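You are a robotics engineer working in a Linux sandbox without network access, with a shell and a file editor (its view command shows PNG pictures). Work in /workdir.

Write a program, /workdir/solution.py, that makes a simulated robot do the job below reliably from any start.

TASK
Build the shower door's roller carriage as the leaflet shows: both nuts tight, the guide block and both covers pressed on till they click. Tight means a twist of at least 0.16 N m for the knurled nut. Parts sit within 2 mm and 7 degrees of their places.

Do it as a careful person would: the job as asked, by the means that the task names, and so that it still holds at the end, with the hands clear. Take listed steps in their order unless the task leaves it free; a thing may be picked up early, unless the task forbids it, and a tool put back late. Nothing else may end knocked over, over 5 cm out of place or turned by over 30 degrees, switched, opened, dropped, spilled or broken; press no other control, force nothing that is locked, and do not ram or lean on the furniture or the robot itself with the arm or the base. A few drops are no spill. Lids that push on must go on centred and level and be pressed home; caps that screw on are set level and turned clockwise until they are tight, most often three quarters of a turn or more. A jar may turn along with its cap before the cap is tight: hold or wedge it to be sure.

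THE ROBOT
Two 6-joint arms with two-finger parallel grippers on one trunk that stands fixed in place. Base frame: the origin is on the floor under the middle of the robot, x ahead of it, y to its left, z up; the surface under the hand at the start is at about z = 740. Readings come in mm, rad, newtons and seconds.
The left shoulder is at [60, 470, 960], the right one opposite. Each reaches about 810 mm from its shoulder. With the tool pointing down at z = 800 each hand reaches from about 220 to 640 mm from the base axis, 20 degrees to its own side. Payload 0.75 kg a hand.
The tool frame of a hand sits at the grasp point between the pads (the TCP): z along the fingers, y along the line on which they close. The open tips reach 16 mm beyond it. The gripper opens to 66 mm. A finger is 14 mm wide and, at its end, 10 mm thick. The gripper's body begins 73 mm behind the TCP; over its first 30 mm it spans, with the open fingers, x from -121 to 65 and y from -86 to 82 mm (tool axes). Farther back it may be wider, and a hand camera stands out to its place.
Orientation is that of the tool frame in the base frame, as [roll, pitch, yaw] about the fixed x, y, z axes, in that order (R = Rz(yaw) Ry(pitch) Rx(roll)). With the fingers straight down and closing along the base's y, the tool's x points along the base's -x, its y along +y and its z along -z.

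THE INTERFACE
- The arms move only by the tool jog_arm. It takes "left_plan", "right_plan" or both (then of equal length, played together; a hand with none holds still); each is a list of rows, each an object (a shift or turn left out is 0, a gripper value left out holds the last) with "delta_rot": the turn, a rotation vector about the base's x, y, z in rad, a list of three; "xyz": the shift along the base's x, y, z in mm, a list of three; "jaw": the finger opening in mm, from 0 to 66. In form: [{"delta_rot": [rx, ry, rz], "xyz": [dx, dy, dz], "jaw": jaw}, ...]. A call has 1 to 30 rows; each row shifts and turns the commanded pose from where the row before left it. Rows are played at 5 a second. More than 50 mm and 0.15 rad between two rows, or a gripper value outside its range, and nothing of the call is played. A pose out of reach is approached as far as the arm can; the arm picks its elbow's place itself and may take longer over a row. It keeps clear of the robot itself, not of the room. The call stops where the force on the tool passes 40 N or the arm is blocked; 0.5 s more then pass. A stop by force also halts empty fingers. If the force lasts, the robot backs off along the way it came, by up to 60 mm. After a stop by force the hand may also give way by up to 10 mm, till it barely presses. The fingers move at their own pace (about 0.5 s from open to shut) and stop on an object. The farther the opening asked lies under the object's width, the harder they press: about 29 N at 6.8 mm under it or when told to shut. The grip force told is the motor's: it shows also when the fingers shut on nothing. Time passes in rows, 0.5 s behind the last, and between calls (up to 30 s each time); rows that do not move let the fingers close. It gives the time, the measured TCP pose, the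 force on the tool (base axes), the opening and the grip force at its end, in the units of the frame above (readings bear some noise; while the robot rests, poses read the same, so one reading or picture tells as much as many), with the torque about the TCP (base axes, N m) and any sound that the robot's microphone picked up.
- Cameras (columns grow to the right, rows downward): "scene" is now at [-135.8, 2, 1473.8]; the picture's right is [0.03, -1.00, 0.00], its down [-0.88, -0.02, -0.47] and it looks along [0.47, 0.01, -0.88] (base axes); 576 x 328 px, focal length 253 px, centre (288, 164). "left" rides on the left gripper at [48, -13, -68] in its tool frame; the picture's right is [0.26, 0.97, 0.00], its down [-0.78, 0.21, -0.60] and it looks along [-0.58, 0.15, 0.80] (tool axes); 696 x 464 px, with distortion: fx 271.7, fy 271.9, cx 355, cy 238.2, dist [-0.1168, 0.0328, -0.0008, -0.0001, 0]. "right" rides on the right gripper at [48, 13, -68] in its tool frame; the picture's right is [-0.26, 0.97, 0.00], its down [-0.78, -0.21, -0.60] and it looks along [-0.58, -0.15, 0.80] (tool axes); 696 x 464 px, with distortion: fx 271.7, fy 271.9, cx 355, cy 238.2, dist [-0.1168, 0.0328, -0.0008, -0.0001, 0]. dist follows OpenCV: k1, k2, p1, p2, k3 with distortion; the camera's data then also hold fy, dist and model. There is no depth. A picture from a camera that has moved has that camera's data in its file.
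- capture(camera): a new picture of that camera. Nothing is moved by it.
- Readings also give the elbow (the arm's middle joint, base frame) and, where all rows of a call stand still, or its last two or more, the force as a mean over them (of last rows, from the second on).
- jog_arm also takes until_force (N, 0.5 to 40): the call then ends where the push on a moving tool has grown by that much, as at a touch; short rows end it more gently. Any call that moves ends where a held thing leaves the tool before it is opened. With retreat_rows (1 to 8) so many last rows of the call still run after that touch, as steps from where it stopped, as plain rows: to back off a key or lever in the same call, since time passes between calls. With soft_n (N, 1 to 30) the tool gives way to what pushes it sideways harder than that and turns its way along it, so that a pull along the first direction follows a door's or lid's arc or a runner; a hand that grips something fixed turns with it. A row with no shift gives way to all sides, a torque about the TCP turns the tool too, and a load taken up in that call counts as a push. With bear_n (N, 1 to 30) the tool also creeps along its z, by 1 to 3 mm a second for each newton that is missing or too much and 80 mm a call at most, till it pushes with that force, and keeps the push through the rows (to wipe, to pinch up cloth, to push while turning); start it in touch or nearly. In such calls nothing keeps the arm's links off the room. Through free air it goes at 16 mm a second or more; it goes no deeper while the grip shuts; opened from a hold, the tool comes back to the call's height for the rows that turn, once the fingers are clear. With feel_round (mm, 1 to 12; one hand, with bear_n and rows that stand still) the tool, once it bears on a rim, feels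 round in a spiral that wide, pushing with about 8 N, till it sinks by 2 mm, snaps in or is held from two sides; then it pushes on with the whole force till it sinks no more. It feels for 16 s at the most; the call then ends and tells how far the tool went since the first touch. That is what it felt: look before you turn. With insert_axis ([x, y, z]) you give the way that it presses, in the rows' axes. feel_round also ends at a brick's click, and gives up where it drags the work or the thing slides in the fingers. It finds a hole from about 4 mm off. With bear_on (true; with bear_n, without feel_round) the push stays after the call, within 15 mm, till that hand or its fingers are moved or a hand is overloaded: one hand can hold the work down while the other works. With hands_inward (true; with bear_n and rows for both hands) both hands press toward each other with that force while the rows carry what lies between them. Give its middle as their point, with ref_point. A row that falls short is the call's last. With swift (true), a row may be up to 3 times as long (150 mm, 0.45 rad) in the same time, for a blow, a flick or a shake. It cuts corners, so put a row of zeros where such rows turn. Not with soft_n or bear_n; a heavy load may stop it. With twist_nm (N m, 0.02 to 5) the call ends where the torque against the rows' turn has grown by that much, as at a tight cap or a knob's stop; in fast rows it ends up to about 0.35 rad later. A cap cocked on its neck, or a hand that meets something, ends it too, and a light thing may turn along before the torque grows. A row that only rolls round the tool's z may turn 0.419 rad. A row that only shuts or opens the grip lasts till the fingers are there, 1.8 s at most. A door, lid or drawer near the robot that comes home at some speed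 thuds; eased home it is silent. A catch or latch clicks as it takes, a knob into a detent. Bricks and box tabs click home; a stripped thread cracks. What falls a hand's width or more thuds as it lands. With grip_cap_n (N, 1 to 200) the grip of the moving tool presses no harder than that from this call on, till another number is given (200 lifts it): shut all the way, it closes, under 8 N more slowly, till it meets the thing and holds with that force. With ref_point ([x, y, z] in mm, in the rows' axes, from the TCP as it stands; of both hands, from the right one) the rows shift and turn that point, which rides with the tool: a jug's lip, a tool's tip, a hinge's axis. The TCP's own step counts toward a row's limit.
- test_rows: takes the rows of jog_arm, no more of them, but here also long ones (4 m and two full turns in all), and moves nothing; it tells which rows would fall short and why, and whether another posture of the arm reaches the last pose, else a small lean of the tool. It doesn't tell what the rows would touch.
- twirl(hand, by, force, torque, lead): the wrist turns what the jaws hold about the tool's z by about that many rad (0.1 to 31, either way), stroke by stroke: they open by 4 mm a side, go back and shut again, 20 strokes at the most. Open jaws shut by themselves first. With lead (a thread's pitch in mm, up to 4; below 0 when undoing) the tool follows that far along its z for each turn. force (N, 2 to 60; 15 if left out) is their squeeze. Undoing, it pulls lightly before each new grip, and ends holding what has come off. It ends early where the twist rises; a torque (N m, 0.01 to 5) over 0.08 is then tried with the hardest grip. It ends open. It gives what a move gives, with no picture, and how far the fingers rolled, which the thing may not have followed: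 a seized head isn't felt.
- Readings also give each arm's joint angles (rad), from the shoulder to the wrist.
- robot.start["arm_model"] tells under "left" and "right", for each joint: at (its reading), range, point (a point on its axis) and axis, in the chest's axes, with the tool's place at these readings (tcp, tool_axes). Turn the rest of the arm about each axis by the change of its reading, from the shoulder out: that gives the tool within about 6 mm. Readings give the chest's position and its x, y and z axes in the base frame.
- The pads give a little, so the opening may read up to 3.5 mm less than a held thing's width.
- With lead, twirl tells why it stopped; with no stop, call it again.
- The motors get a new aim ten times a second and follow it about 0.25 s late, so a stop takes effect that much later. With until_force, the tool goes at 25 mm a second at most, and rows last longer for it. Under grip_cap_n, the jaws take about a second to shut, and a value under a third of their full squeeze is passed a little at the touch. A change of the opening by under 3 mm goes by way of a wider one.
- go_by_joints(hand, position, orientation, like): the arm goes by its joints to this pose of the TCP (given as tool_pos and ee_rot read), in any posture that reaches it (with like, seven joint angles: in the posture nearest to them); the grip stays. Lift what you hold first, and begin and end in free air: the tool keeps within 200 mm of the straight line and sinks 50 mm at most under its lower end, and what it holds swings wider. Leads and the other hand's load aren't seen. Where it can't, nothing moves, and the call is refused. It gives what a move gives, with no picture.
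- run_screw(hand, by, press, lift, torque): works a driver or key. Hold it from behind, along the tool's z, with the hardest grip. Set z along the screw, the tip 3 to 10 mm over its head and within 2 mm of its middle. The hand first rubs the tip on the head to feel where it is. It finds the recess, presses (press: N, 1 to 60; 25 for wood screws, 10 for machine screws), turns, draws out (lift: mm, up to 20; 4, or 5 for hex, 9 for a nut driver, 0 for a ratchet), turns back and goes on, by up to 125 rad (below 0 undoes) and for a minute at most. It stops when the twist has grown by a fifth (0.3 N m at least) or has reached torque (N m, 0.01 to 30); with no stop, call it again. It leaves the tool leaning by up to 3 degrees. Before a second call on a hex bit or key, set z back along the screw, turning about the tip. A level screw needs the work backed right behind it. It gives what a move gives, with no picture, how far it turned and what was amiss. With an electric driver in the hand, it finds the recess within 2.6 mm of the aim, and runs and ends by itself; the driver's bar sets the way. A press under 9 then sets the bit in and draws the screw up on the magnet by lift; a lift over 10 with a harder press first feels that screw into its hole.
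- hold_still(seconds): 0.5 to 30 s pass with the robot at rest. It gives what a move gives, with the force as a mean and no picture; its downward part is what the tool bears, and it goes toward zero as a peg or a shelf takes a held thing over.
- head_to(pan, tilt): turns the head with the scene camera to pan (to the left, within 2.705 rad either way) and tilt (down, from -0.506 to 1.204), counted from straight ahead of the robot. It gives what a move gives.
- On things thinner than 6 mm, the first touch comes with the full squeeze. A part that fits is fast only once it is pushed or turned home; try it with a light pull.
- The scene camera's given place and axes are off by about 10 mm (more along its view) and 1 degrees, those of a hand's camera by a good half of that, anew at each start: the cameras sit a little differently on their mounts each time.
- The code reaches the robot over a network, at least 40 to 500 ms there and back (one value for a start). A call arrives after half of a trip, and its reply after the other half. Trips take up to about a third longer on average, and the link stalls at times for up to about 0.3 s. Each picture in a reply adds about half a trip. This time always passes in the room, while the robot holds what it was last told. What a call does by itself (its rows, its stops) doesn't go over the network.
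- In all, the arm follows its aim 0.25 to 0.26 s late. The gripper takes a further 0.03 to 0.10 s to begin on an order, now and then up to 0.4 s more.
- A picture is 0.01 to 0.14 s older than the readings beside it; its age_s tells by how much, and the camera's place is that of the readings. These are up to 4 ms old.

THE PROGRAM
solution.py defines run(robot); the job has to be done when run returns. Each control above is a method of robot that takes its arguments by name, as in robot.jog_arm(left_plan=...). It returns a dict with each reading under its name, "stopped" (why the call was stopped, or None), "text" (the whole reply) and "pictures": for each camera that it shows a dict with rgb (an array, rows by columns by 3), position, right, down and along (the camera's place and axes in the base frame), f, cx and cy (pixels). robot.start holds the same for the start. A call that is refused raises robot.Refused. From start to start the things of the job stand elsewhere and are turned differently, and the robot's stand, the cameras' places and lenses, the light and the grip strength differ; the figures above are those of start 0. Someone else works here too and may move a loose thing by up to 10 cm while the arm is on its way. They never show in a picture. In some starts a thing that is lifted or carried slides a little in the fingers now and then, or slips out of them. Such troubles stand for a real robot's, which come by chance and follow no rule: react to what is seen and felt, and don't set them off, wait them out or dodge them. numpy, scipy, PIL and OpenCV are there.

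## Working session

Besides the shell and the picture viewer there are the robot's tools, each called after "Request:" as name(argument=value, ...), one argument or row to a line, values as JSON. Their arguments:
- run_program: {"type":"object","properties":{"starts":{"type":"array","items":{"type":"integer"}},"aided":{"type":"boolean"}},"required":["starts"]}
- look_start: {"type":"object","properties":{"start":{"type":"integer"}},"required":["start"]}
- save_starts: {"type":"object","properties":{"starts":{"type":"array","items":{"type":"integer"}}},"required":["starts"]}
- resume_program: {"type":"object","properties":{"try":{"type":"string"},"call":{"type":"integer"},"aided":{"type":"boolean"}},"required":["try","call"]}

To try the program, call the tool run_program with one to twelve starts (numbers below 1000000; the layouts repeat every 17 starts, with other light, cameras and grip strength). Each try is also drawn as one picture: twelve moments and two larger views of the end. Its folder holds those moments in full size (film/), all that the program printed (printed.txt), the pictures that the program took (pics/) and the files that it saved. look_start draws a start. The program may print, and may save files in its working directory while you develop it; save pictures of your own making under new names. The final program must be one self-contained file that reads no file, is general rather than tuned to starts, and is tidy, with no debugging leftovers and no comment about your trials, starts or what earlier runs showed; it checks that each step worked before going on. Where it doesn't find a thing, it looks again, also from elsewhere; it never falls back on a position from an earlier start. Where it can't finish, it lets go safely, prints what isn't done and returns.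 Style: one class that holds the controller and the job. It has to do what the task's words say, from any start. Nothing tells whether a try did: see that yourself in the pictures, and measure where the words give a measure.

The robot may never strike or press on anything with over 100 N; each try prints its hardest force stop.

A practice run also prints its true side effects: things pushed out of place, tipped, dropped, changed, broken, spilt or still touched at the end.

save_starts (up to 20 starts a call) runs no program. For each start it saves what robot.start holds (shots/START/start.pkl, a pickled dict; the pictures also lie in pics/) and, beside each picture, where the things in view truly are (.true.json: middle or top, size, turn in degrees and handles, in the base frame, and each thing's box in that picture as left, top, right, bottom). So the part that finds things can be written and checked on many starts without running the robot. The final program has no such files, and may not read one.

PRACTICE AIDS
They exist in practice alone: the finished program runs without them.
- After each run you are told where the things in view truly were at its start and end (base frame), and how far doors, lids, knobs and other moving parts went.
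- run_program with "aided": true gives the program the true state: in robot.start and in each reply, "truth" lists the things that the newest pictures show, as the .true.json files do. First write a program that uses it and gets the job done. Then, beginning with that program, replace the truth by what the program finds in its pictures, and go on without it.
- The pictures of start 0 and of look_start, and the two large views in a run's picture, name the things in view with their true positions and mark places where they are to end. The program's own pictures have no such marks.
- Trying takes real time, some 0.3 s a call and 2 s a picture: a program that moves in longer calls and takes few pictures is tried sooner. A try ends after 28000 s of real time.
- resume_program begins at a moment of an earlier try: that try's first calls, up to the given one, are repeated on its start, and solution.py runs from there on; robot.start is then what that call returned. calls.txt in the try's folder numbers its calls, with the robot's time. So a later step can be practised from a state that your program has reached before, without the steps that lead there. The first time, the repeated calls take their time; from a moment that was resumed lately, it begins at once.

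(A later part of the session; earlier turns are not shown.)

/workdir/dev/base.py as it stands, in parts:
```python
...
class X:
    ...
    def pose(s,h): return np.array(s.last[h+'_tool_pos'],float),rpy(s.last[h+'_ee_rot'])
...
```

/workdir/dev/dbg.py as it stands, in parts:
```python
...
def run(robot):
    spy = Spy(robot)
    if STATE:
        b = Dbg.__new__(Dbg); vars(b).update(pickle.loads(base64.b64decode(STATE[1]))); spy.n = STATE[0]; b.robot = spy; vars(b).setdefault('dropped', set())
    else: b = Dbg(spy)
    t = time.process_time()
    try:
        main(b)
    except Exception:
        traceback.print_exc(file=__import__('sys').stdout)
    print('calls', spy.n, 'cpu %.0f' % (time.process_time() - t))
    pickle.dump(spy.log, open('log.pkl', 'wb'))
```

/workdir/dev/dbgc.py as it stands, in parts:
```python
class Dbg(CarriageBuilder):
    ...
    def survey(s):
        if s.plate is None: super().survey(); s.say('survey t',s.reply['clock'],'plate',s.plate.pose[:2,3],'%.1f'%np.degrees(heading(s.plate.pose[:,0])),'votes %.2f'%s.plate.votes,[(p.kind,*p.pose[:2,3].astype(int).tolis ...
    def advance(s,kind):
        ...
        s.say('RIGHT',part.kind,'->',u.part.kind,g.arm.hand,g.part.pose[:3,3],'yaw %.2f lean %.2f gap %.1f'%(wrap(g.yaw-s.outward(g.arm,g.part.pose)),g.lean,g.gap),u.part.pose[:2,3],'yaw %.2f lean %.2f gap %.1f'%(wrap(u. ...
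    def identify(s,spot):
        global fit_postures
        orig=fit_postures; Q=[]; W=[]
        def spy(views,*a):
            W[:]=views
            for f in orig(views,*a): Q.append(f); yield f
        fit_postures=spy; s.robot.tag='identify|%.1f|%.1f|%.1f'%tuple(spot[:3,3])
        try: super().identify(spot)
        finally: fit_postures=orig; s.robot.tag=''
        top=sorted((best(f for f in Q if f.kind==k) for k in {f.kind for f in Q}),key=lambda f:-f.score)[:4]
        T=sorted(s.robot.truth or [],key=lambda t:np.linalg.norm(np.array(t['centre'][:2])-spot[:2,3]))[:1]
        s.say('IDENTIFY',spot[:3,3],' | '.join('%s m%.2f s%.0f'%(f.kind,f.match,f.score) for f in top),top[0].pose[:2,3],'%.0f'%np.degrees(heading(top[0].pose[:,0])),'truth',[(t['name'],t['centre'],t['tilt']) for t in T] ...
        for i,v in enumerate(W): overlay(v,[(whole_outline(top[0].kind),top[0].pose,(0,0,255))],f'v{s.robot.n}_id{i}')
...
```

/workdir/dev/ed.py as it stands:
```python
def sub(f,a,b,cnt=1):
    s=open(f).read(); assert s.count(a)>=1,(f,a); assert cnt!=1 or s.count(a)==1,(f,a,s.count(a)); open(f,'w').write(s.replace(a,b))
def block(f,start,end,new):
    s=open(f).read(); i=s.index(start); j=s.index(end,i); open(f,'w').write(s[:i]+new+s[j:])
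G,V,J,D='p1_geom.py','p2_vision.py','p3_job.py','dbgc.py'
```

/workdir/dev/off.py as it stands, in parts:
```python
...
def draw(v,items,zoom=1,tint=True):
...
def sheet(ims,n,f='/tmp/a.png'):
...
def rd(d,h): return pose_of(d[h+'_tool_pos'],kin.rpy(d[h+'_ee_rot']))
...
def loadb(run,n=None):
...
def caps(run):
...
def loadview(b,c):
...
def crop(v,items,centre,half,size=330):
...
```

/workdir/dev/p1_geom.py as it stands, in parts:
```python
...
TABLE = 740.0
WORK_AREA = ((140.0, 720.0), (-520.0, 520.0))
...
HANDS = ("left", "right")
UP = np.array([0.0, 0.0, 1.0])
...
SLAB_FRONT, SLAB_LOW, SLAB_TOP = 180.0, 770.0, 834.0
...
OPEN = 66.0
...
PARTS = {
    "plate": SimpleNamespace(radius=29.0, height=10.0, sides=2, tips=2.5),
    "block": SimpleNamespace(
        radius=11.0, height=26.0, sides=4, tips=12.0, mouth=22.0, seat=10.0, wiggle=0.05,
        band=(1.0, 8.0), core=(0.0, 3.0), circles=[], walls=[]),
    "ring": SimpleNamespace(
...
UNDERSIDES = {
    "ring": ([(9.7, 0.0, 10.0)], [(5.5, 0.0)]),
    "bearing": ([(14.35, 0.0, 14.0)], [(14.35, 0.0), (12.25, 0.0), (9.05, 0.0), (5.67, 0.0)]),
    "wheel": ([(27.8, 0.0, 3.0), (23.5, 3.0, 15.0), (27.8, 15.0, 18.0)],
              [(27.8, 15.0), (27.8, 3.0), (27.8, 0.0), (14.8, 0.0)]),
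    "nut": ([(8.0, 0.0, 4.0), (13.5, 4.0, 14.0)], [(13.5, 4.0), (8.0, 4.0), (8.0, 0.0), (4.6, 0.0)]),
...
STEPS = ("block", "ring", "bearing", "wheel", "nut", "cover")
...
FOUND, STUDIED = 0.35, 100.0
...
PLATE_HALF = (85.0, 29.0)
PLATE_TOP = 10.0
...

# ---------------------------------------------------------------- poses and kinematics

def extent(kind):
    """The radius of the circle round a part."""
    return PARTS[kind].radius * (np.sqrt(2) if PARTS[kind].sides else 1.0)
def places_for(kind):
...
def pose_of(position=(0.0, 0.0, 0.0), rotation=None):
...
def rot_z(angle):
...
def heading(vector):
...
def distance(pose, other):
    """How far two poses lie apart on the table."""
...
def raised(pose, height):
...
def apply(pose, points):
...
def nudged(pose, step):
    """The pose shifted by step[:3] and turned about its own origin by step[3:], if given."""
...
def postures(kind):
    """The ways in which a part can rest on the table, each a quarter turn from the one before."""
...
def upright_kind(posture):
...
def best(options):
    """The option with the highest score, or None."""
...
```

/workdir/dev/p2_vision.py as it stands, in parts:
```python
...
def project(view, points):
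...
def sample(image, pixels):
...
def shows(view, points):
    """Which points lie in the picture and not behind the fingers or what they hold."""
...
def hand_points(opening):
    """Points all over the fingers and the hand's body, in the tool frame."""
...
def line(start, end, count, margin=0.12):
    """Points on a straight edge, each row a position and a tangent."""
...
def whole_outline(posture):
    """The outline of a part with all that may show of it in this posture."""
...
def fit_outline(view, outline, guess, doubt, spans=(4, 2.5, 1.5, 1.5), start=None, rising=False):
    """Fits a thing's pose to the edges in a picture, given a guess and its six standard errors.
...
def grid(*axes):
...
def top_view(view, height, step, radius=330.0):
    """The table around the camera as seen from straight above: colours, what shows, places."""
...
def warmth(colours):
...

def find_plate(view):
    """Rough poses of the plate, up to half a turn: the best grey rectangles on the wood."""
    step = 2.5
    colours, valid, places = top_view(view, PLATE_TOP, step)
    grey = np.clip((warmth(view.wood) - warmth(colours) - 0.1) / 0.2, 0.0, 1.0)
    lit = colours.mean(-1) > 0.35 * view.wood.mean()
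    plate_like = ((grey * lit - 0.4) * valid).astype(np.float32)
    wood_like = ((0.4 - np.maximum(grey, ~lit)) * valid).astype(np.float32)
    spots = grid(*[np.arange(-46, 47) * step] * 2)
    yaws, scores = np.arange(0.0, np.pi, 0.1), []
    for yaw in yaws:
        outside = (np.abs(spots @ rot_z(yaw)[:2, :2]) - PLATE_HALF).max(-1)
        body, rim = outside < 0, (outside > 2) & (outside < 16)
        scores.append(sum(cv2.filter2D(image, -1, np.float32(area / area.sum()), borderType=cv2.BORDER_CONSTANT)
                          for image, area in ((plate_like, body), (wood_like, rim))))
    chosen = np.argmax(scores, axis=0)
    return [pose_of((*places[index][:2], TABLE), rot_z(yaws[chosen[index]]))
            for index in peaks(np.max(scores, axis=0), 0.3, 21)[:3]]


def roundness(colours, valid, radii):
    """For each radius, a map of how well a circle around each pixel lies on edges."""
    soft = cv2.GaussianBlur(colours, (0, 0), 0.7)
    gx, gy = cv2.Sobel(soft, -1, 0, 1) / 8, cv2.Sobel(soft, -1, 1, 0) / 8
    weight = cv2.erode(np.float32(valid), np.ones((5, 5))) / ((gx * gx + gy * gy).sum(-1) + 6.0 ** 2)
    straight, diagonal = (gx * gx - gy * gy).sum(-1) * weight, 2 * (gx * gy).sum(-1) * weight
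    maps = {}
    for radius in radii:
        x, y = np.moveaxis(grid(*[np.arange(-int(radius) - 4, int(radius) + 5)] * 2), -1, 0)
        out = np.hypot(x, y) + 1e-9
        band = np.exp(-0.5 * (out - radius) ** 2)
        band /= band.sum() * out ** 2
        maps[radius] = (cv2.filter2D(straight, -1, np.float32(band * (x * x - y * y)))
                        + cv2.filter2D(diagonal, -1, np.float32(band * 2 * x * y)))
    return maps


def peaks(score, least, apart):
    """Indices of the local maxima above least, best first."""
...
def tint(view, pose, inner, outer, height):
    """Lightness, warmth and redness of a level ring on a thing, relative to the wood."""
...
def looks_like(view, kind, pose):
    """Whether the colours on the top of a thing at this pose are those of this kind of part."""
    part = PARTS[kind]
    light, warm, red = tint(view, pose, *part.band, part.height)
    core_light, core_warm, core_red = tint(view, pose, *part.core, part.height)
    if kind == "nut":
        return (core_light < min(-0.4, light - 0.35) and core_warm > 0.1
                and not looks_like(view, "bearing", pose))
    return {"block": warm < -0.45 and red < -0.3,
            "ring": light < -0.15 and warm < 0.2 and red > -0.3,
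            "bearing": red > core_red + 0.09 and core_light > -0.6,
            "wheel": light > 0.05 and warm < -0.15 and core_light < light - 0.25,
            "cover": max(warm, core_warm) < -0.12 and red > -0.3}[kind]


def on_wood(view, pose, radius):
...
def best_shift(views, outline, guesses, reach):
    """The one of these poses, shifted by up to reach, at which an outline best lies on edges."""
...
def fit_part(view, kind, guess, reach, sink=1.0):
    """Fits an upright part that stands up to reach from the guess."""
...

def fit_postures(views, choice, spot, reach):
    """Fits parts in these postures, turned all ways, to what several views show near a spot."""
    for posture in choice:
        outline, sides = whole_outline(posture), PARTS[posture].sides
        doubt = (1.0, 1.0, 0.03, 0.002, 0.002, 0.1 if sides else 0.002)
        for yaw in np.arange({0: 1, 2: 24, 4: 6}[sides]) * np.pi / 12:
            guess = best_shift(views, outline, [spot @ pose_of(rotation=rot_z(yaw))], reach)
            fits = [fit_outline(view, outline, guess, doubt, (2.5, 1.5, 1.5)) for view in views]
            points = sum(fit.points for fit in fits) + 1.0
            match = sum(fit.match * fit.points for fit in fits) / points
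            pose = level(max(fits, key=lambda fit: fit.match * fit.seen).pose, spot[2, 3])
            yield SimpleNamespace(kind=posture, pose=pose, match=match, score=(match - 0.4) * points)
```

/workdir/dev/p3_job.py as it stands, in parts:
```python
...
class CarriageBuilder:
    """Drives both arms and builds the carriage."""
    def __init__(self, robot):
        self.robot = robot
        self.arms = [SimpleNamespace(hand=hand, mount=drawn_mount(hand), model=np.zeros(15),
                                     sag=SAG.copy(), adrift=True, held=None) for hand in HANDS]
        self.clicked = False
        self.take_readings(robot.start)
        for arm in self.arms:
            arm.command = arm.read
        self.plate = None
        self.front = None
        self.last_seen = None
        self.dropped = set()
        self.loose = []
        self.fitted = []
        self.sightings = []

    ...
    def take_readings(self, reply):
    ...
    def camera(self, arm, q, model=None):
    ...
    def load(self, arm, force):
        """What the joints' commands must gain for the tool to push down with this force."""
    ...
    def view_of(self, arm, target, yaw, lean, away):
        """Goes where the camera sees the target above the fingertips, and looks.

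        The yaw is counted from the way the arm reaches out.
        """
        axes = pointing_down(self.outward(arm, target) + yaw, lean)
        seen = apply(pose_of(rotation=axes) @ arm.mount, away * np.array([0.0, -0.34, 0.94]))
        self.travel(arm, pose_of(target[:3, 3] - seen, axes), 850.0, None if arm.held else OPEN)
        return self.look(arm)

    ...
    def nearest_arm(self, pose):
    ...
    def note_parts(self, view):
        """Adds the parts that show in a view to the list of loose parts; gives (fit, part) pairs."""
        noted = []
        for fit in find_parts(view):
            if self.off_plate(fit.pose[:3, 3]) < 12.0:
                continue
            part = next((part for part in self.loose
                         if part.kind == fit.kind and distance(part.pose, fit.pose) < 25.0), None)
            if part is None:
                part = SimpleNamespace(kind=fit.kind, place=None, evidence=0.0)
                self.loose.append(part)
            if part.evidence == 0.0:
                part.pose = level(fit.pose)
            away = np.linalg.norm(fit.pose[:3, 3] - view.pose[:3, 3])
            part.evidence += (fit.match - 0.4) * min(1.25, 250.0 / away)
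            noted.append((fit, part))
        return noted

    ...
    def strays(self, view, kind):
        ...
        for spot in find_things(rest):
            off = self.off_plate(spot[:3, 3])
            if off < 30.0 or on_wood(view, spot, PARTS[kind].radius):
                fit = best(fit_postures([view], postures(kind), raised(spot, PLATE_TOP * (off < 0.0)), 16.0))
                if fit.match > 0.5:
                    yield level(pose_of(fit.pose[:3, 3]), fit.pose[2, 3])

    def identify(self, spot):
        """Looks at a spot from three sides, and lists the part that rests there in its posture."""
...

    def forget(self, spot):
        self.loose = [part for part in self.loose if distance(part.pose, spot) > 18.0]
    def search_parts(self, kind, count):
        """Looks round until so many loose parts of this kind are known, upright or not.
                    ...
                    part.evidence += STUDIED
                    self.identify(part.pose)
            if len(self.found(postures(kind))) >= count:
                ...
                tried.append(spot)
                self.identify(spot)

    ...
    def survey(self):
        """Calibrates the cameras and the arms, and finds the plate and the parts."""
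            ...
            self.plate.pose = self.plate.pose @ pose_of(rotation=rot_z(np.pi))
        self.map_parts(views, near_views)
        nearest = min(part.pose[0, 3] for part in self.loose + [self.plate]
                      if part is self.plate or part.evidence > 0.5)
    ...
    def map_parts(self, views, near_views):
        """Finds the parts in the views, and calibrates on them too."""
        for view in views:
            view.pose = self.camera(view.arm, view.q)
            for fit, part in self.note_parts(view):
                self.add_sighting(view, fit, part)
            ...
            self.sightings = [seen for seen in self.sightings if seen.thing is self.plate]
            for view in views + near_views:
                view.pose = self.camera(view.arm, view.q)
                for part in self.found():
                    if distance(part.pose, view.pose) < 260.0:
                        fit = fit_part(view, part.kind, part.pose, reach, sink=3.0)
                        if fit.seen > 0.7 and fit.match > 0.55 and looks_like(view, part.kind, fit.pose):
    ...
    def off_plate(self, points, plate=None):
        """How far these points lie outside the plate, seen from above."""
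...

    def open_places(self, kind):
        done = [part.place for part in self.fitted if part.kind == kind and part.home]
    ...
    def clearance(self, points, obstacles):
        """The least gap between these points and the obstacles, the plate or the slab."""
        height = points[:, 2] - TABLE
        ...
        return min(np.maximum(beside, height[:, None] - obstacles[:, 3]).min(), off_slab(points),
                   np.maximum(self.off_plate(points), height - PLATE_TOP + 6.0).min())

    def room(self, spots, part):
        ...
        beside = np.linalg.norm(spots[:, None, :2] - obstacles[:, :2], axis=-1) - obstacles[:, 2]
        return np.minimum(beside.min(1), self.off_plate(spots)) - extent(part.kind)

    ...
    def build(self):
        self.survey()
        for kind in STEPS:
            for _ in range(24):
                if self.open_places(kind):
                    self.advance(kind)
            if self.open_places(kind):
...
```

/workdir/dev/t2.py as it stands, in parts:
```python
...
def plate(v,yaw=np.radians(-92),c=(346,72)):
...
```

View /tmp/a.png

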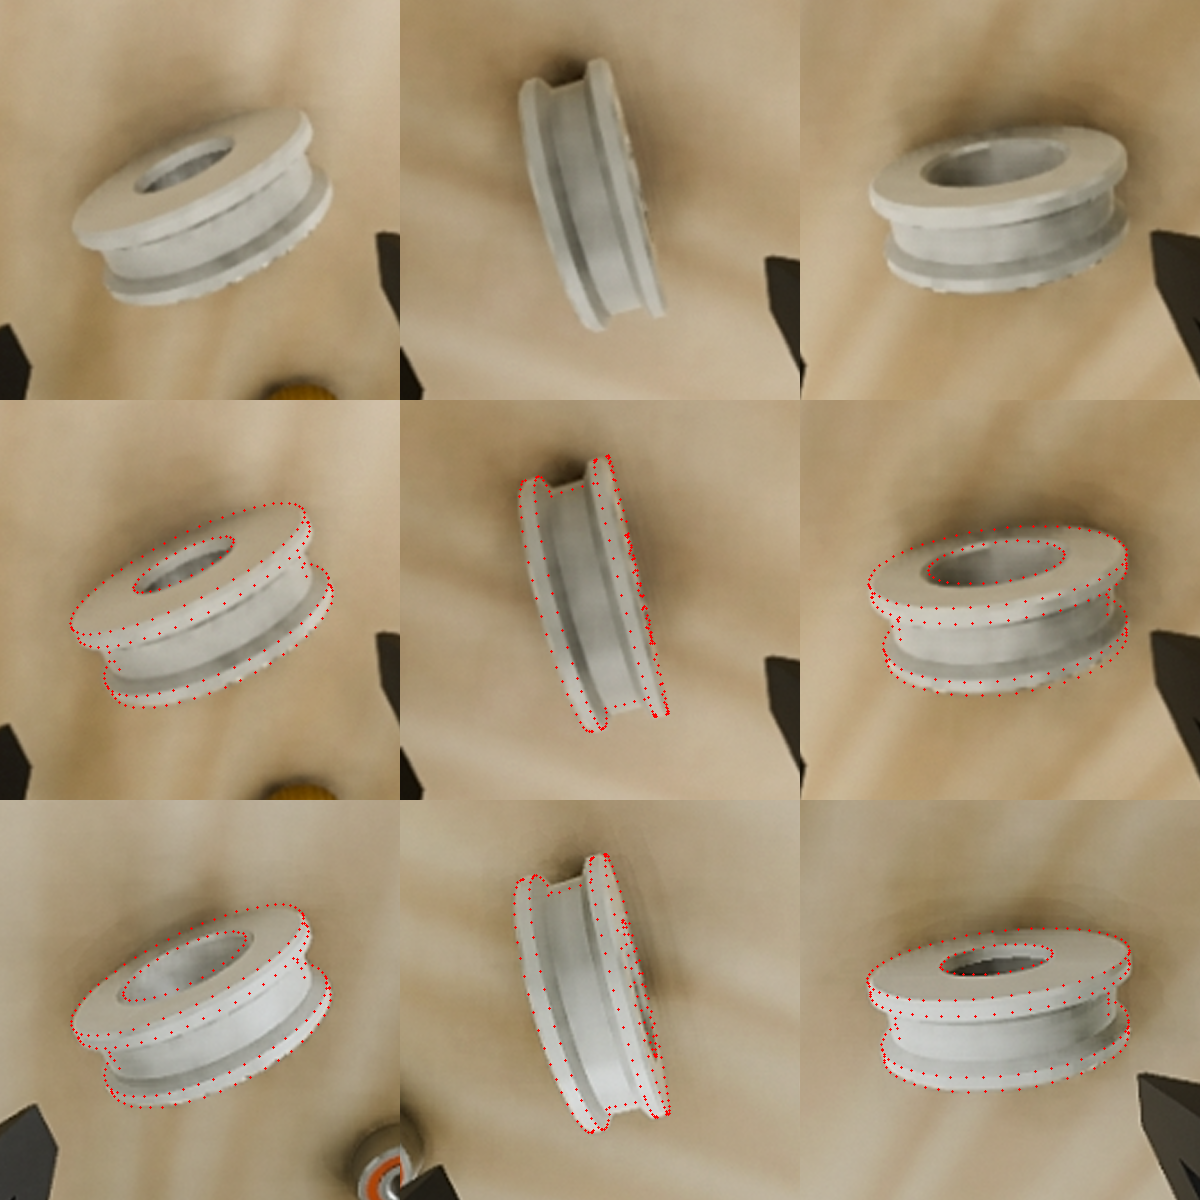

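```bash
cd /workdir/dev; export OMP_NUM_THREADS=1
cat > /tmp/t.py <<'E'
exec(open('/workdir/dev/off.py').read())
data=[]
for run in ('025_start39','025_start59','024_start12'):
  b=loadb(run); C=caps(run)
  for a in b.arms: a.held=None
  tagged=[(n,c) for n,c in C.items() if c.tag]
  for i in range(0,len(tagged),4):
    p,x,y,yaw=tagged[i][1].tag.split('|'); pose=pose_of((float(x),float(y),TABLE),rot_z(float(yaw)))
    if ' ' in p and 'block' not in p:
        V=[loadview(b,c) for n,c in tagged[i:i+3]]; data.append((p,V,best_shift(V,whole_outline(p),[pose],12.)))
def score(kind):
    out=[]
    for p,V,g in data:
        if upright_kind(p)==kind:
            F=[fit_outline(v,whole_outline(p),g,(1,1,.03,.002,.002,.1),(2.5,1.5,1.5)) for v in V]; out.append(sum(f.match*f.points for f in F)/sum(f.points for f in F))
    return np.array(out)
for kind in ('wheel','nut','cover'):
    C=UNDERSIDES[kind][1]
    for i in range(len(C)):
        for j in (0,1):
            base=C[i]; res=[]
            for d in (-.8,-.4,0,.4,.8):
                C[i]=tuple(np.array(base)+np.eye(2)[j]*d); res.append(score(kind).mean())
            C[i]=base; print(kind,base,'rz'[j],np.array(res).round(3)*100)
E
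python3 /tmp/t.py
```

```text
wheel (27.8, 15.0) r [65.6 67.1 68.8 68.6 64. ]
wheel (27.8, 15.0) z [71.7 69.2 68.8 69.  68.6]
wheel (27.8, 3.0) r [68.6 68.6 68.8 67.8 65.5]
wheel (27.8, 3.0) z [67.6 67.3 68.8 69.8 70.3]
wheel (27.8, 0.0) r [51.2 61.2 68.8 64.  52.8]
wheel (27.8, 0.0) z [62.9 65.8 68.8 69.4 63.8]
wheel (14.8, 0.0) r [63.2 63.6 68.8 73.8 74.1]
wheel (14.8, 0.0) z [70.2 69.6 68.8 73.5 73.5]
nut (13.5, 4.0) r [60.3 67.6 68.3 65.7 60.1]
nut (13.5, 4.0) z [62.6 67.7 68.3 67.2 64.9]
nut (8.0, 4.0) r [68.3 68.4 68.3 68.1 67.8]
nut (8.0, 4.0) z [67.6 67.5 68.3 69.  69. ]
nut (8.0, 0.0) r [67.3 67.1 68.3 72.7 76.3]
nut (8.0, 0.0) z [70.  69.7 68.3 67.7 67.2]
nut (4.6, 0.0) r [65.8 66.3 68.3 67.6 64.8]
nut (4.6, 0.0) z [66.4 68.2 68.3 66.7 66.7]
cover (17.5, 0.0) r [61.9 66.5 74.7 70.1 59.7]
cover (17.5, 0.0) z [69.1 72.6 74.7 72.2 71.8]
cover (15.0, 0.0) r [70.2 74.  74.7 76.5 76. ]
cover (15.0, 0.0) z [74.4 75.3 74.7 79.1 79.1]
```

```bash
cd /workdir/dev; export OMP_NUM_THREADS=1
python3 - <<'E'
from ed import *
block(G,'''    "wheel": ([(27.8, 0.0, 3.0)''',"}\nSTEPS",'''    "wheel": ([(27.8, 0.0, 3.8), (23.5, 3.8, 14.2), (27.8, 14.2, 18.0)],
              [(27.8, 14.2), (27.8, 3.8), (27.8, 0.2), (15.4, 0.0)]),
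    "nut": ([(8.9, 0.0, 4.0), (13.5, 4.0, 14.0)], [(13.5, 4.0), (8.9, 4.0), (8.9, 0.0), (4.6, 0.0)]),
    "cover": ([(17.5, 0.0, 19.0)], [(17.5, 0.0), (15.3, 0.4)]),
''')
E
cat > /tmp/t.py <<'E'
exec(open('/workdir/dev/off.py').read())
class Replay:
    Refused=Exception
    def __init__(s,run,start):
        s.log=pickle.load(open(f'/workdir/runs/{run}/log.pkl','rb')); s.C=caps(run); s.i=0
        s.start=s.log[0] if start is None else start
    def __getattr__(s,name):
        def call(**k):
            d=s.log[s.i]; s.i+=1; assert d['call']==name,(d['call'],name)
            if name=='capture':
                c=s.C[d['n']]; j=json.load(open(c.file[:-4]+'.json')); j['rgb']=cv2.imread(c.file)[...,::-1]; j['dist']=np.array(j['dist']); return {'pictures':{c.hand:j}}
            return d
        return call
class B(CarriageBuilder):
    def travel(s,arm,*a,**k):
        while s.robot.log[s.robot.i]['call']!='capture': s.take_readings(s.robot.log[s.robot.i]); s.robot.i+=1
    def map_parts(s,v,n): s.V=v,n; super().map_parts(v,n)
r=Replay('025_start20',None); b=B(r); b.survey(); del b.robot
pickle.dump(vars(b),open('/tmp/s20.pkl','wb'))
ims=[]
for c in ((393,161),(405,-178)):
  for v in b.V[0]+b.V[1]:
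    P=pose_of((*c,TABLE))
    if distance(P,v.pose)>260: continue
    f=fit_part(v,'cover',P,3.2)
    if f.seen<.7: continue
    print(c,'m%.2f'%f.match,looks_like(v,'cover',f.pose),on_wood(v,f.pose,17.5),tint(v,f.pose,2,14,21),tint(v,f.pose,0,3,21),v in b.V[0] if False else any(v is w for w in b.V[0]))
    ims.append(crop(v,[],P[:3,3]+10*UP,35,160))
sheet(ims,8)
E
python3 /tmp/t.py; sed -n '/^class Replay/,/^r=Replay/p' /tmp/t.py | head -n -1 > replay.py
```

```text
(393, 161) m0.83 False True [-0.52 -0.08 -0.1 ] [-0.54 -0.08 -0.1 ] True
(393, 161) m0.92 False True [-0.51 -0.07 -0.08] [-0.55 -0.05 -0.08] True
(393, 161) m0.79 True True [-0.23 -0.15 -0.1 ] [-0.25 -0.14 -0.1 ] True
(393, 161) m0.75 True True [-0.35 -0.12 -0.1 ] [-0.35 -0.13 -0.1 ] False
(393, 161) m0.94 True True [ 0.23 -0.3  -0.12] [ 0.25 -0.29 -0.12] False
(393, 161) m0.96 True True [ 0.15 -0.29 -0.12] [ 0.16 -0.29 -0.12] False
(393, 161) m0.83 False True [-0.59 -0.07 -0.09] [-0.62 -0.07 -0.09] False
(393, 161) m0.79 False True [-0.32 -0.11 -0.08] [-0.34 -0.11 -0.09] False
(393, 161) m0.94 True True [ 0.34 -0.3  -0.11] [ 0.36 -0.31 -0.12] False
(405, -178) m0.85 False True [-0.5  -0.1  -0.09] [-0.54 -0.09 -0.08] True
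(405, -178) m0.79 False True [-0.58 -0.09 -0.1 ] [-0.64 -0.08 -0.1 ] True
(405, -178) m0.69 True True [ 0.18 -0.27 -0.11] [ 0.21 -0.27 -0.11] True
(405, -178) m0.81 False True [-0.49 -0.09 -0.09] [-0.47 -0.09 -0.1 ] False
(405, -178) m0.77 True True [ 0.02 -0.22 -0.1 ] [ 0.03 -0.22 -0.1 ] False
(405, -178) m0.90 True True [-0.19 -0.15 -0.1 ] [-0.2  -0.15 -0.1 ] False
```

View /tmp/a.png

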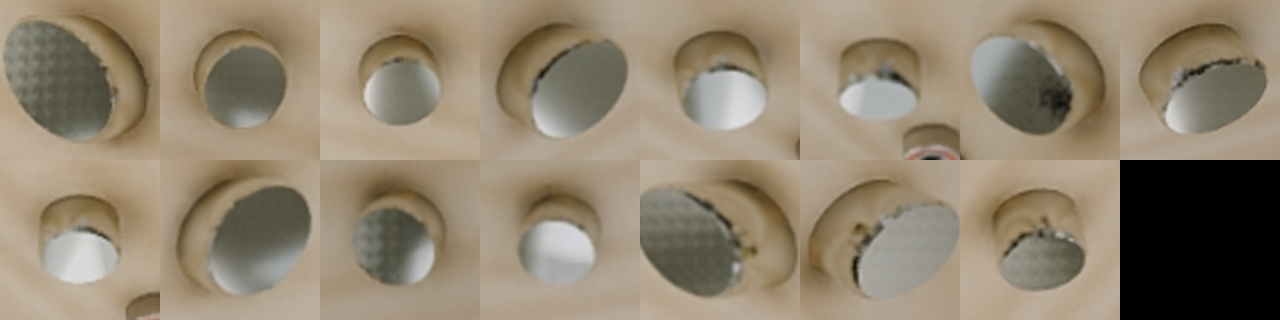

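```bash
cd /workdir/dev; export OMP_NUM_THREADS=1
cat > /tmp/t.py <<'E'
exec(open('/workdir/dev/off.py').read())
import os
seen={}
for f in sorted(glob.glob('/workdir/runs/02[1-5]*/log.pkl')):
    run=f.split('/')[-2]; s=int(run.split('start')[1])%17
    if s in seen: continue
    log=pickle.load(open(f,'rb'))
    L=[t for d in log for t in d.get('truth') or [] if t['name']=='leaflet']
    if not L: continue
    P={}
    for d in log[:60]:
        for t in d.get('truth') or []:
            if t['name']!='leaflet': P[tuple(t['centre'][:2])]=t['name']
    t=L[0]; seen[s]=1
    a=np.radians(t['yaw']); ax=np.array([np.cos(a),np.sin(a)]); n=np.array([-ax[1],ax[0]]); n*=np.sign(n[0])
    rel=np.array([[(np.array(c)-t['centre'][:2])@n,(np.array(c)-t['centre'][:2])@ax] for c in P])
    front=rel[np.abs(rel[:,1])<260]
    # closest approach of the hand's body and fingers over the run
    near=1e9
    for d in log:
        if 'left_width' in d:
            for h in HANDS:
                Q=apply(rd(d,h),hand_points(66.0)); r=Q[:,:2]-t['centre'][:2]; ok=(np.abs(r@ax)<t['size'][0]/2+5)&(Q[:,2]<t['foot_top_z'][1])
                if ok.any(): near=min(near,(-(r@n)[ok]).min())
    print(run,t,'nearest part %.0f'%front[:,0].max(),'hand to middle plane %.0f'%near, 'max part x',max(c[0] for c in P))
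E
python3 /tmp/t.py
```

```text
021_start0 {'name': 'leaflet', 'centre': [761.0, 26.0, 873.0], 'size': [420.0, 193.0, 265.0], 'yaw': -80.0, 'tilt': 0, 'foot_top_z': [740.0, 1005.0]} nearest part -241 hand to middle plane 139 max part x 535.0
021_start1 {'name': 'leaflet', 'centre': [697.0, 54.0, 873.0], 'size': [420.0, 193.0, 265.0], 'yaw': -96.0, 'tilt': 0, 'foot_top_z': [740.0, 1005.0]} nearest part -223 hand to middle plane 96 max part x 484.0
021_start10 {'name': 'leaflet', 'centre': [669.0, -22.0, 873.0], 'size': [420.0, 193.0, 265.0], 'yaw': -79.0, 'tilt': 0, 'foot_top_z': [740.0, 1005.0]} nearest part -209 hand to middle plane 54 max part x 467.0
021_start3 {'name': 'leaflet', 'centre': [675.0, -136.0, 873.0], 'size': [420.0, 193.0, 265.0], 'yaw': -95.0, 'tilt': 0, 'foot_top_z': [740.0, 1005.0]} nearest part -163 hand to middle plane 43 max part x 504.0
021_start5 {'name': 'leaflet', 'centre': [784.0, -50.0, 873.0], 'size': [420.0, 193.0, 265.0], 'yaw': -89.0, 'tilt': 0, 'foot_top_z': [740.0, 1005.0]} nearest part -147 hand to middle plane 80 max part x 638.0
021_start8 {'name': 'leaflet', 'centre': [821.0, 137.0, 873.0], 'size': [420.0, 193.0, 265.0], 'yaw': -88.0, 'tilt': 0, 'foot_top_z': [740.0, 1005.0]} nearest part -175 hand to middle plane 189 max part x 646.0
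023_start11 {'name': 'leaflet', 'centre': [728.0, -86.0, 873.0], 'size': [420.0, 193.0, 265.0], 'yaw': -89.0, 'tilt': 0, 'foot_top_z': [740.0, 1005.0]} nearest part -145 hand to middle plane 68 max part x 583.0
023_start12 {'name': 'leaflet', 'centre': [723.0, -49.0, 873.0], 'size': [420.0, 193.0, 265.0], 'yaw': -99.0, 'tilt': 0, 'foot_top_z': [740.0, 1005.0]} nearest part -197 hand to middle plane 125 max part x 531.0
023_start13 {'name': 'leaflet', 'centre': [807.0, -150.0, 873.0], 'size': [420.0, 193.0, 265.0], 'yaw': -91.0, 'tilt': 0, 'foot_top_z': [740.0, 1005.0]} nearest part -192 hand to middle plane 102 max part x 613.0
023_start14 {'name': 'leaflet', 'centre': [667.0, -53.0, 873.0], 'size': [420.0, 193.0, 265.0], 'yaw': -89.0, 'tilt': 0, 'foot_top_z': [740.0, 1005.0]} nearest part -162 hand to middle plane 72 max part x 503.0
023_start15 {'name': 'leaflet', 'centre': [757.0, 3.0, 873.0], 'size': [420.0, 193.0, 265.0], 'yaw': -83.0, 'tilt': 0, 'foot_top_z': [740.0, 1005.0]} nearest part -185 hand to middle plane 105 max part x 567.0
023_start16 {'name': 'leaflet', 'centre': [707.0, -61.0, 873.0], 'size': [420.0, 193.0, 265.0], 'yaw': -76.0, 'tilt': 0, 'foot_top_z': [740.0, 1005.0]} nearest part -186 hand to middle plane 73 max part x 556.0
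023_start2 {'name': 'leaflet', 'centre': [722.0, -27.0, 873.0], 'size': [420.0, 193.0, 265.0], 'yaw': -87.0, 'tilt': 0, 'foot_top_z': [740.0, 1005.0]} nearest part -164 hand to middle plane 49 max part x 559.0
023_start4 {'name': 'leaflet', 'centre': [677.0, 14.0, 873.0], 'size': [420.0, 193.0, 265.0], 'yaw': -92.0, 'tilt': 0, 'foot_top_z': [740.0, 1005.0]} nearest part -171 hand to middle plane 42 max part x 501.0
023_start6 {'name': 'leaflet', 'centre': [690.0, -36.0, 873.0], 'size': [420.0, 193.0, 265.0], 'yaw': -84.0, 'tilt': 0, 'foot_top_z': [740.0, 1005.0]} nearest part -162 hand to middle plane 61 max part x 564.0
023_start7 {'name': 'leaflet', 'centre': [724.0, 19.0, 873.0], 'size': [420.0, 193.0, 265.0], 'yaw': -91.0, 'tilt': 0, 'foot_top_z': [740.0, 1005.0]} nearest part -188 hand to middle plane 102 max part x 535.0
023_start9 {'name': 'leaflet', 'centre': [746.0, -55.0, 873.0], 'size': [420.0, 193.0, 265.0], 'yaw': -91.0, 'tilt': 0, 'foot_top_z': [740.0, 1005.0]} nearest part -105 hand to middle plane 27 max part x 645.0
```

```bash
cd /workdir/dev; export OMP_NUM_THREADS=1
cat > /tmp/t.py <<'E'
exec(open('/workdir/dev/off.py').read())
for f in sorted(glob.glob('/workdir/runs/02[1-5]*/log.pkl')):
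    run=f.split('/')[-2]
    log=pickle.load(open(f,'rb'))
    L=[t for d in log for t in d.get('truth') or [] if t['name']=='leaflet']
    if not L: continue
    t=L[0]
    a=np.radians(t['yaw']); ax=np.array([np.cos(a),np.sin(a)]); n=np.array([-ax[1],ax[0]]); n*=np.sign(n[0])
    near=(1e9,)
    for d in log:
        if 'left_width' in d:
            for h in HANDS:
                Q=apply(rd(d,h),hand_points(66.0)); r=Q[:,:2]-t['centre'][:2]; ok=(np.abs(r@ax)<t['size'][0]/2+5)&(Q[:,2]<t['foot_top_z'][1])
                if ok.any(): near=min(near,(round((-96+0.506*(Q[:,2]-740)-r@n)[ok].min()),d['n'],d[h+'_tool_pos']))
    print(run,near,L[0]['centre'],L[-1]['centre'])
# sheet slope from a picture
b=CarriageBuilder.__new__(CarriageBuilder); vars(b).update(pickle.load(open('/tmp/s20.pkl','rb')))
ims=[]
for v in (b.V[0][3],b.V[0][8],b.V[0][9],b.V[0][10]):
    a=np.radians(-95); ax=np.array([np.cos(a),np.sin(a),0]); n=np.array([-ax[1],ax[0],0]); c=np.array([675+5,-136,740.])
    C=[c+ax*s*210+n*(-96+.506*h)+h*UP for s,h in ((-1,0),(1,0),(1,265),(-1,265),(-1,0))]
    E=np.vstack([line(p,q,40,0.) for p,q in zip(C,C[1:])])
    ims.append(draw(v,[(lambda e:E,np.eye(4),(0,0,255))],2)[::2,::2] if 0 else cv2.resize(draw(v,[(lambda e:E,np.eye(4),(0,0,255))],2),(640,427),interpolation=cv2.INTER_AREA))
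sheet(ims,2)
E
python3 /tmp/t.py
```

```text
021_start0 (104, 505, [469.0, 229.4, 767.9]) [761.0, 26.0, 873.0] [761.0, 26.0, 873.0]
021_start1 (57, 436, [489.8, 162.0, 765.4]) [697.0, 54.0, 873.0] [697.0, 54.0, 873.0]
021_start10 (52, 358, [473.2, -71.1, 763.7]) [669.0, -22.0, 873.0] [669.0, -22.0, 873.0]
021_start3 (3, 217, [509.0, -215.5, 761.9]) [675.0, -136.0, 873.0] [675.0, -136.0, 873.0]
021_start5 (47, 80, [633.3, -140.4, 764.5]) [784.0, -50.0, 873.0] [784.0, -50.0, 873.0]
021_start8 (176, 59, [480.0, 95.2, 755.2]) [821.0, 137.0, 873.0] [821.0, 137.0, 873.0]
022_start0 (107, 546, [466.1, 228.4, 767.9]) [761.0, 26.0, 873.0] [761.0, 26.0, 873.0]
023_start11 (18, 377, [583.9, -86.5, 758.9]) [728.0, -86.0, 873.0] [728.0, -86.0, 873.0]
023_start12 (74, 209, [529.8, 11.5, 756.0]) [723.0, -49.0, 873.0] [723.0, -49.0, 873.0]
023_start13 (52, 232, [616.1, -267.8, 756.0]) [807.0, -150.0, 873.0] [807.0, -150.0, 873.0]
023_start14 (34, 562, [503.5, 62.0, 762.4]) [667.0, -53.0, 873.0] [667.0, -53.0, 873.0]
023_start15 (54, 508, [567.3, 38.1, 761.5]) [757.0, 3.0, 873.0] [757.0, 3.0, 873.0]
023_start16 (35, 58, [513.6, -97.8, 763.0]) [707.0, -61.0, 873.0] [707.0, -61.0, 873.0]
023_start2 (11, 526, [562.0, -210.4, 761.4]) [722.0, -27.0, 873.0] [722.0, -27.0, 873.0]
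023_start4 (1, 117, [519.5, 177.7, 759.7]) [677.0, 14.0, 873.0] [677.0, 14.0, 873.0]
023_start6 (22, 95, [497.6, 179.3, 756.6]) [690.0, -36.0, 873.0] [690.0, -36.0, 873.0]
023_start7 (65, 400, [531.3, -27.3, 763.9]) [724.0, 19.0, 873.0] [724.0, 19.0, 873.0]
023_start8 (55, 622, [643.3, 127.0, 762.9]) [821.0, 137.0, 873.0] [821.0, 137.0, 873.0]
023_start9 (3, 361, [644.4, 192.7, 757.2]) [746.0, -55.0, 873.0] [746.0, -55.0, 873.0]
024_start12 (23, 190, [514.7, -203.7, 759.5]) [723.0, -49.0, 873.0] [723.0, -49.0, 873.0]
025_start20 (142, 21, [504.2, -318.1, 930.5]) [675.0, -136.0, 873.0] [675.0, -136.0, 873.0]
025_start39 (46, 216, [634.1, -145.2, 765.2]) [784.0, -50.0, 873.0] [784.0, -50.0, 873.0]
025_start59 (129, 234, [575.3, -102.3, 771.8]) [821.0, 137.0, 873.0] [821.0, 137.0, 873.0]
```

View /tmp/a.png

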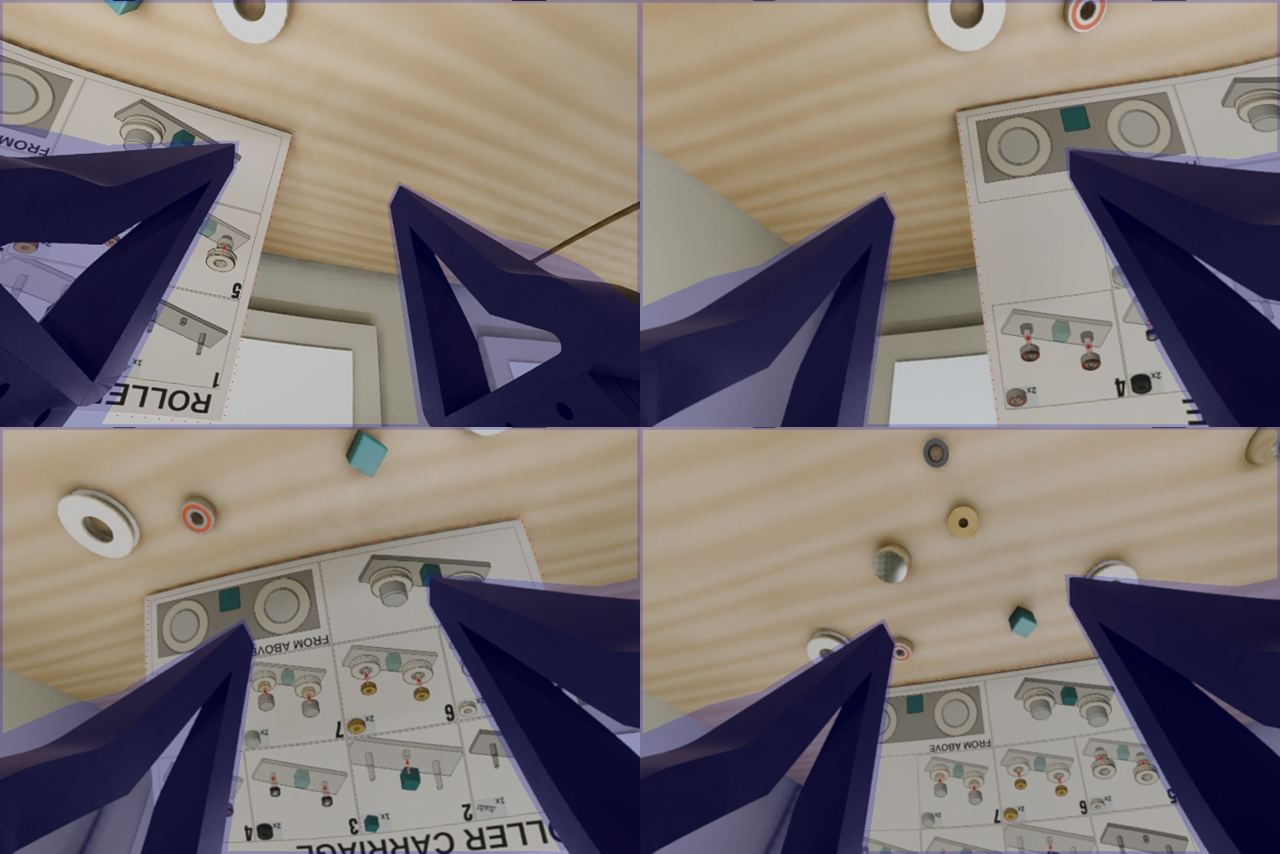

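```bash
cd /workdir/dev; export OMP_NUM_THREADS=1
python3 - <<'E'
from ed import *
sub(G,'''

# ---------------------------------------------------------------- poses and kinematics
''','''
# The leaflet: half its width, its height, and how far it leans back.
LEAFLET_HALF, LEAFLET_TOP, LEAFLET_LEAN = 210.0, 265.0, 0.47


# ---------------------------------------------------------------- poses and kinematics
''')
block(V,"def find_plate(view):","def roundness(",'''def greyness(view, colours):
    return np.clip((warmth(view.wood) - warmth(colours) - 0.1) / 0.2, 0.0, 1.0)


def share_in(image, area):
    """The mean of an image over this area, laid around each pixel."""
    return cv2.filter2D(np.float32(image), -1, np.float32(area / area.sum()), borderType=cv2.BORDER_CONSTANT)


def find_plate(view):
    """Rough poses of the plate, up to half a turn: the best grey rectangles on the wood."""
    step = 2.5
    colours, valid, places = top_view(view, PLATE_TOP, step)
    grey, lit = greyness(view, colours), colours.mean(-1) > 0.35 * view.wood.mean()
    plate_like, wood_like = (grey * lit - 0.4) * valid, (0.4 - np.maximum(grey, ~lit)) * valid
    spots = grid(*[np.arange(-46, 47) * step] * 2)
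    yaws, scores = np.arange(0.0, np.pi, 0.1), []
    for yaw in yaws:
        outside = (np.abs(spots @ rot_z(yaw)[:2, :2]) - PLATE_HALF).max(-1)
        scores.append(share_in(plate_like, outside < 0) + share_in(wood_like, (outside > 2) & (outside < 16)))
    chosen = np.argmax(scores, axis=0)
    return [pose_of((*places[index][:2], TABLE), rot_z(yaws[chosen[index]]))
            for index in peaks(np.max(scores, axis=0), 0.3, 21)[:3]]


def find_leaflet(views):
    """The middle of the leaflet's lower edge, with x pointing to behind it."""
    step = 4.0
    places = grid(np.arange(400.0, 900.0, step), np.arange(-600.0, 600.0, step), [TABLE])[:, :, 0]
    seen = [shows(view, places) / np.linalg.norm(places - view.pose[:3, 3], axis=-1) ** 2 for view in views]
    grey = sum(weight * (greyness(view, sample(view.image, project(view, places))) - 0.4)
               for view, weight in zip(views, seen)) / (sum(seen) + 1e-9)
    spots = grid(*[np.arange(-65, 66) * step] * 2)
    yaws, scores = np.arange(-0.6, 0.61, 0.03), []
    for yaw in yaws:
        behind, along = np.moveaxis(spots @ rot_z(yaw)[:2, :2], -1, 0)
        outside, near = np.maximum(-behind, np.abs(along) - LEAFLET_HALF), behind < 40.0
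        scores.append(share_in(grey, near & (outside < 0)) - share_in(grey, near & (outside > 0) & (outside < 30)))
    yaw, *index = np.unravel_index(np.argmax(scores), np.shape(scores))
    return pose_of(places[tuple(index)], rot_z(yaws[yaw]))


''')
sub(V,'''"cover": max(warm, core_warm) < -0.12 and red > -0.3}[kind]''','''"cover": max(warm, core_warm) < 0.0 and max(warm + red, core_warm + core_red) < -0.12 and red > -0.3}[kind]''')
sub(V,'''def fit_postures(views, choice, spot, reach):''','''def fit_postures(views, choice, spot):''')
sub(V,'''rot_z(yaw))], reach)
            fits''','''rot_z(yaw))], 9.0 + PARTS[posture].radius / 2)
            fits''')
sub(J,"        self.plate = None\n","        self.plate = None\n        self.leaflet = pose_of((2 * WORK_AREA[0][1], 0.0, TABLE))\n")
sub(J,'''        self.travel(arm, pose_of(target[:3, 3] - seen, axes), 850.0, None if arm.held else OPEN)
''','''        pose = pose_of(target[:3, 3] - seen, axes)
        back = max(0.0, 20.0 - self.off_leaflet(apply(pose, hand_points(OPEN))).min())
        self.travel(arm, nudged(pose, -back * self.leaflet[:3, 0]), 850.0, None if arm.held else OPEN)
''')
sub(J,"            if self.off_plate(fit.pose[:3, 3]) < 12.0:\n","            if min(self.off_plate(fit.pose[:3, 3]), self.off_leaflet(fit.pose[:3, 3])) < 12.0:\n")
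sub(J,'''            if off < 30.0 or on_wood(view, spot, PARTS[kind].radius):
                fit = best(fit_postures([view], postures(kind), raised(spot, PLATE_TOP * (off < 0.0)), 16.0))
                if fit.match > 0.5:
''','''            if spot[0, 3] > SLAB_FRONT - 20.0 and self.off_leaflet(spot[:3, 3]) > 3.0:
                fit = best(fit_postures([view], postures(kind), raised(spot, PLATE_TOP * (off < 0.0))))
                if fit.match > 0.42:
''')
block(J,"    def identify(","    def forget(",'''    def identify(self, spot, kind):
        """Looks at a spot from three sides, and lists the part of this kind, or other, that rests there."""
        views = [self.view_of(self.nearest_arm(spot), spot, yaw, 0.0, 170.0) for yaw in (-1.7, 0.0, 1.7)]
        fit = max(fit_postures(views, sorted({*postures(kind), *STEPS}), spot),
                  key=lambda fit: fit.score + 40.0 * (fit.kind in postures(kind)))
        if fit.score > 10.0:
            self.forget(fit.pose)
            self.loose.append(SimpleNamespace(kind=fit.kind, place=None, pose=fit.pose, evidence=STUDIED))

''')
sub(J,"self.identify(part.pose)","self.identify(part.pose, kind)")
sub(J,"self.identify(spot)","self.identify(spot, kind)")
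sub(J,'''        self.map_parts(views, near_views)
''','''        for view in views + near_views:
            view.pose = self.camera(view.arm, view.q)
        self.leaflet = find_leaflet(views)
        self.map_parts(views, near_views)
''')
sub(J,'''        for view in views:
            view.pose = self.camera(view.arm, view.q)
            for fit, part in self.note_parts(view):''','''        for view in views:
            for fit, part in self.note_parts(view):''')
sub(J,'''    def open_places(''','''    def off_leaflet(self, points):
        """How far these points lie before, beside or above the leaflet."""
        behind, along, height = np.moveaxis(apply(np.linalg.inv(self.leaflet), points), -1, 0)
        before = height * np.sin(LEAFLET_LEAN) - behind * np.cos(LEAFLET_LEAN)
        return np.max([before, np.abs(along) - LEAFLET_HALF - 10.0, height - LEAFLET_TOP], axis=0)

    def open_places(''')
sub(J,'''the obstacles, the plate or the slab."""''','''the obstacles, the plate, the slab or the leaflet."""''')
sub(J,'''                   np.maximum(self.off_plate(points), height - PLATE_TOP + 6.0).min())''','''                   np.maximum(self.off_plate(points), height - PLATE_TOP + 6.0).min(),
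                   self.off_leaflet(points).min() - 6.0)''')
sub(J,"        return np.minimum(beside.min(1), self.off_plate(spots)) - extent(part.kind)","        return np.min([beside.min(1), self.off_plate(spots), self.off_leaflet(spots) - 30.0], axis=0) - extent(part.kind)")
sub(J,'''        self.survey()
        for kind in STEPS:
''','''        self.survey()
        for kind in STEPS:
            self.search_parts(kind, len(places_for(kind)))
        for kind in STEPS:
''')
sub(D,"def identify(s,spot):","def identify(s,spot,kind):")
sub(D,"super().identify(spot)","super().identify(spot,kind)")
sub(D,"'votes %.2f'%s.plate.votes,","'votes %.2f'%s.plate.votes,'leaflet',s.leaflet[:2,3],'%.0f'%np.degrees(heading(s.leaflet[:,0])),")
sub('dbg.py',"vars(b).setdefault('dropped', set())","vars(b).setdefault('dropped', set()); vars(b).setdefault('leaflet', pose_of((2000, 0, 740)))")
sub('post.py',",16.)",")"); sub('post.py',",12.)",")",2)
E
cat > /tmp/t.py <<'E'
exec(open('/workdir/dev/off.py').read()); exec(open('/workdir/dev/replay.py').read())
for run in sys.argv[1:]:
    r=Replay(run,None); b=B(r); t0=time.time(); b.survey()
    t=[t for d in r.log for t in d.get('truth') or [] if t['name']=='leaflet'][0]
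    c=np.array([*t['centre'][:2],740.])
    print(run,apply(np.linalg.inv(b.leaflet),c),np.degrees(heading(b.leaflet[:,0]))-90,t['yaw'],'%.0fs'%(time.time()-t0),[(p.kind,*p.pose[:2,3].astype(int).tolist(),round(float(p.evidence),1)) for p in b.loose])
E
python3 /tmp/t.py 025_start20 025_start39 025_start59
```

```text
025_start20 [90.99  4.2   0.  ] -95.15662015617738 -95.0 36s [('nut', 346, 248, 0.9), ('bearing', 404, 235, 0.8), ('cover', 393, 161, 1.1), ('wheel', 490, 32, 0.9), ('nut', 387, -100, 1.4), ('cover', 465, 41, 0.1), ('ring', 331, -106, 1.7), ('wheel', 483, -305, 0.8), ('ring', 250, -219, 0.9), ('bearing', 508, -218, 0.8), ('cover', 404, -178, 1.0), ('block', 506, -66, 1.7)]
025_start39 [75.91 -4.28  0.  ] -88.2811266146075 -89.0 35s [('cover', 244, 346, 0.1), ('nut', 365, 128, 1.5), ('bearing', 370, 190, 1.1), ('cover', 435, 285, 0.7), ('ring', 479, 356, 1.6), ('wheel', 606, 190, 1.2), ('ring', 577, 100, 1.6), ('block', 642, -134, 1.2), ('cover', 548, -59, 1.5), ('bearing', 438, -74, 1.5), ('cover', 255, 149, 0.2), ('nut', 506, -266, 1.5), ('ring', 532, -229, 0.1), ('wheel', 544, -206, 1.6)]
025_start59 [81.35 10.56  0.  ] -88.2811266146075 -88.0 36s [('ring', 324, 205, 0.1), ('ring', 281, 393, 0.1), ('cover', 650, 120, 1.0), ('ring', 595, 183, 1.6), ('wheel', 508, 186, 1.3), ('block', 571, -94, 1.7), ('wheel', 442, -189, 1.5), ('nut', 332, 4, 1.1), ('cover', 342, 195, 0.4), ('ring', 421, -10, 1.0), ('bearing', 417, -71, 1.3), ('cover', 257, 142, 0.2), ('ring', 524, -281, 0.1), ('nut', 482, -60, 1.6), ('bearing', 539, -278, 0.7), ('cover', 336, 175, 0.2), ('cover', 254, -106, 0.1)]
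```

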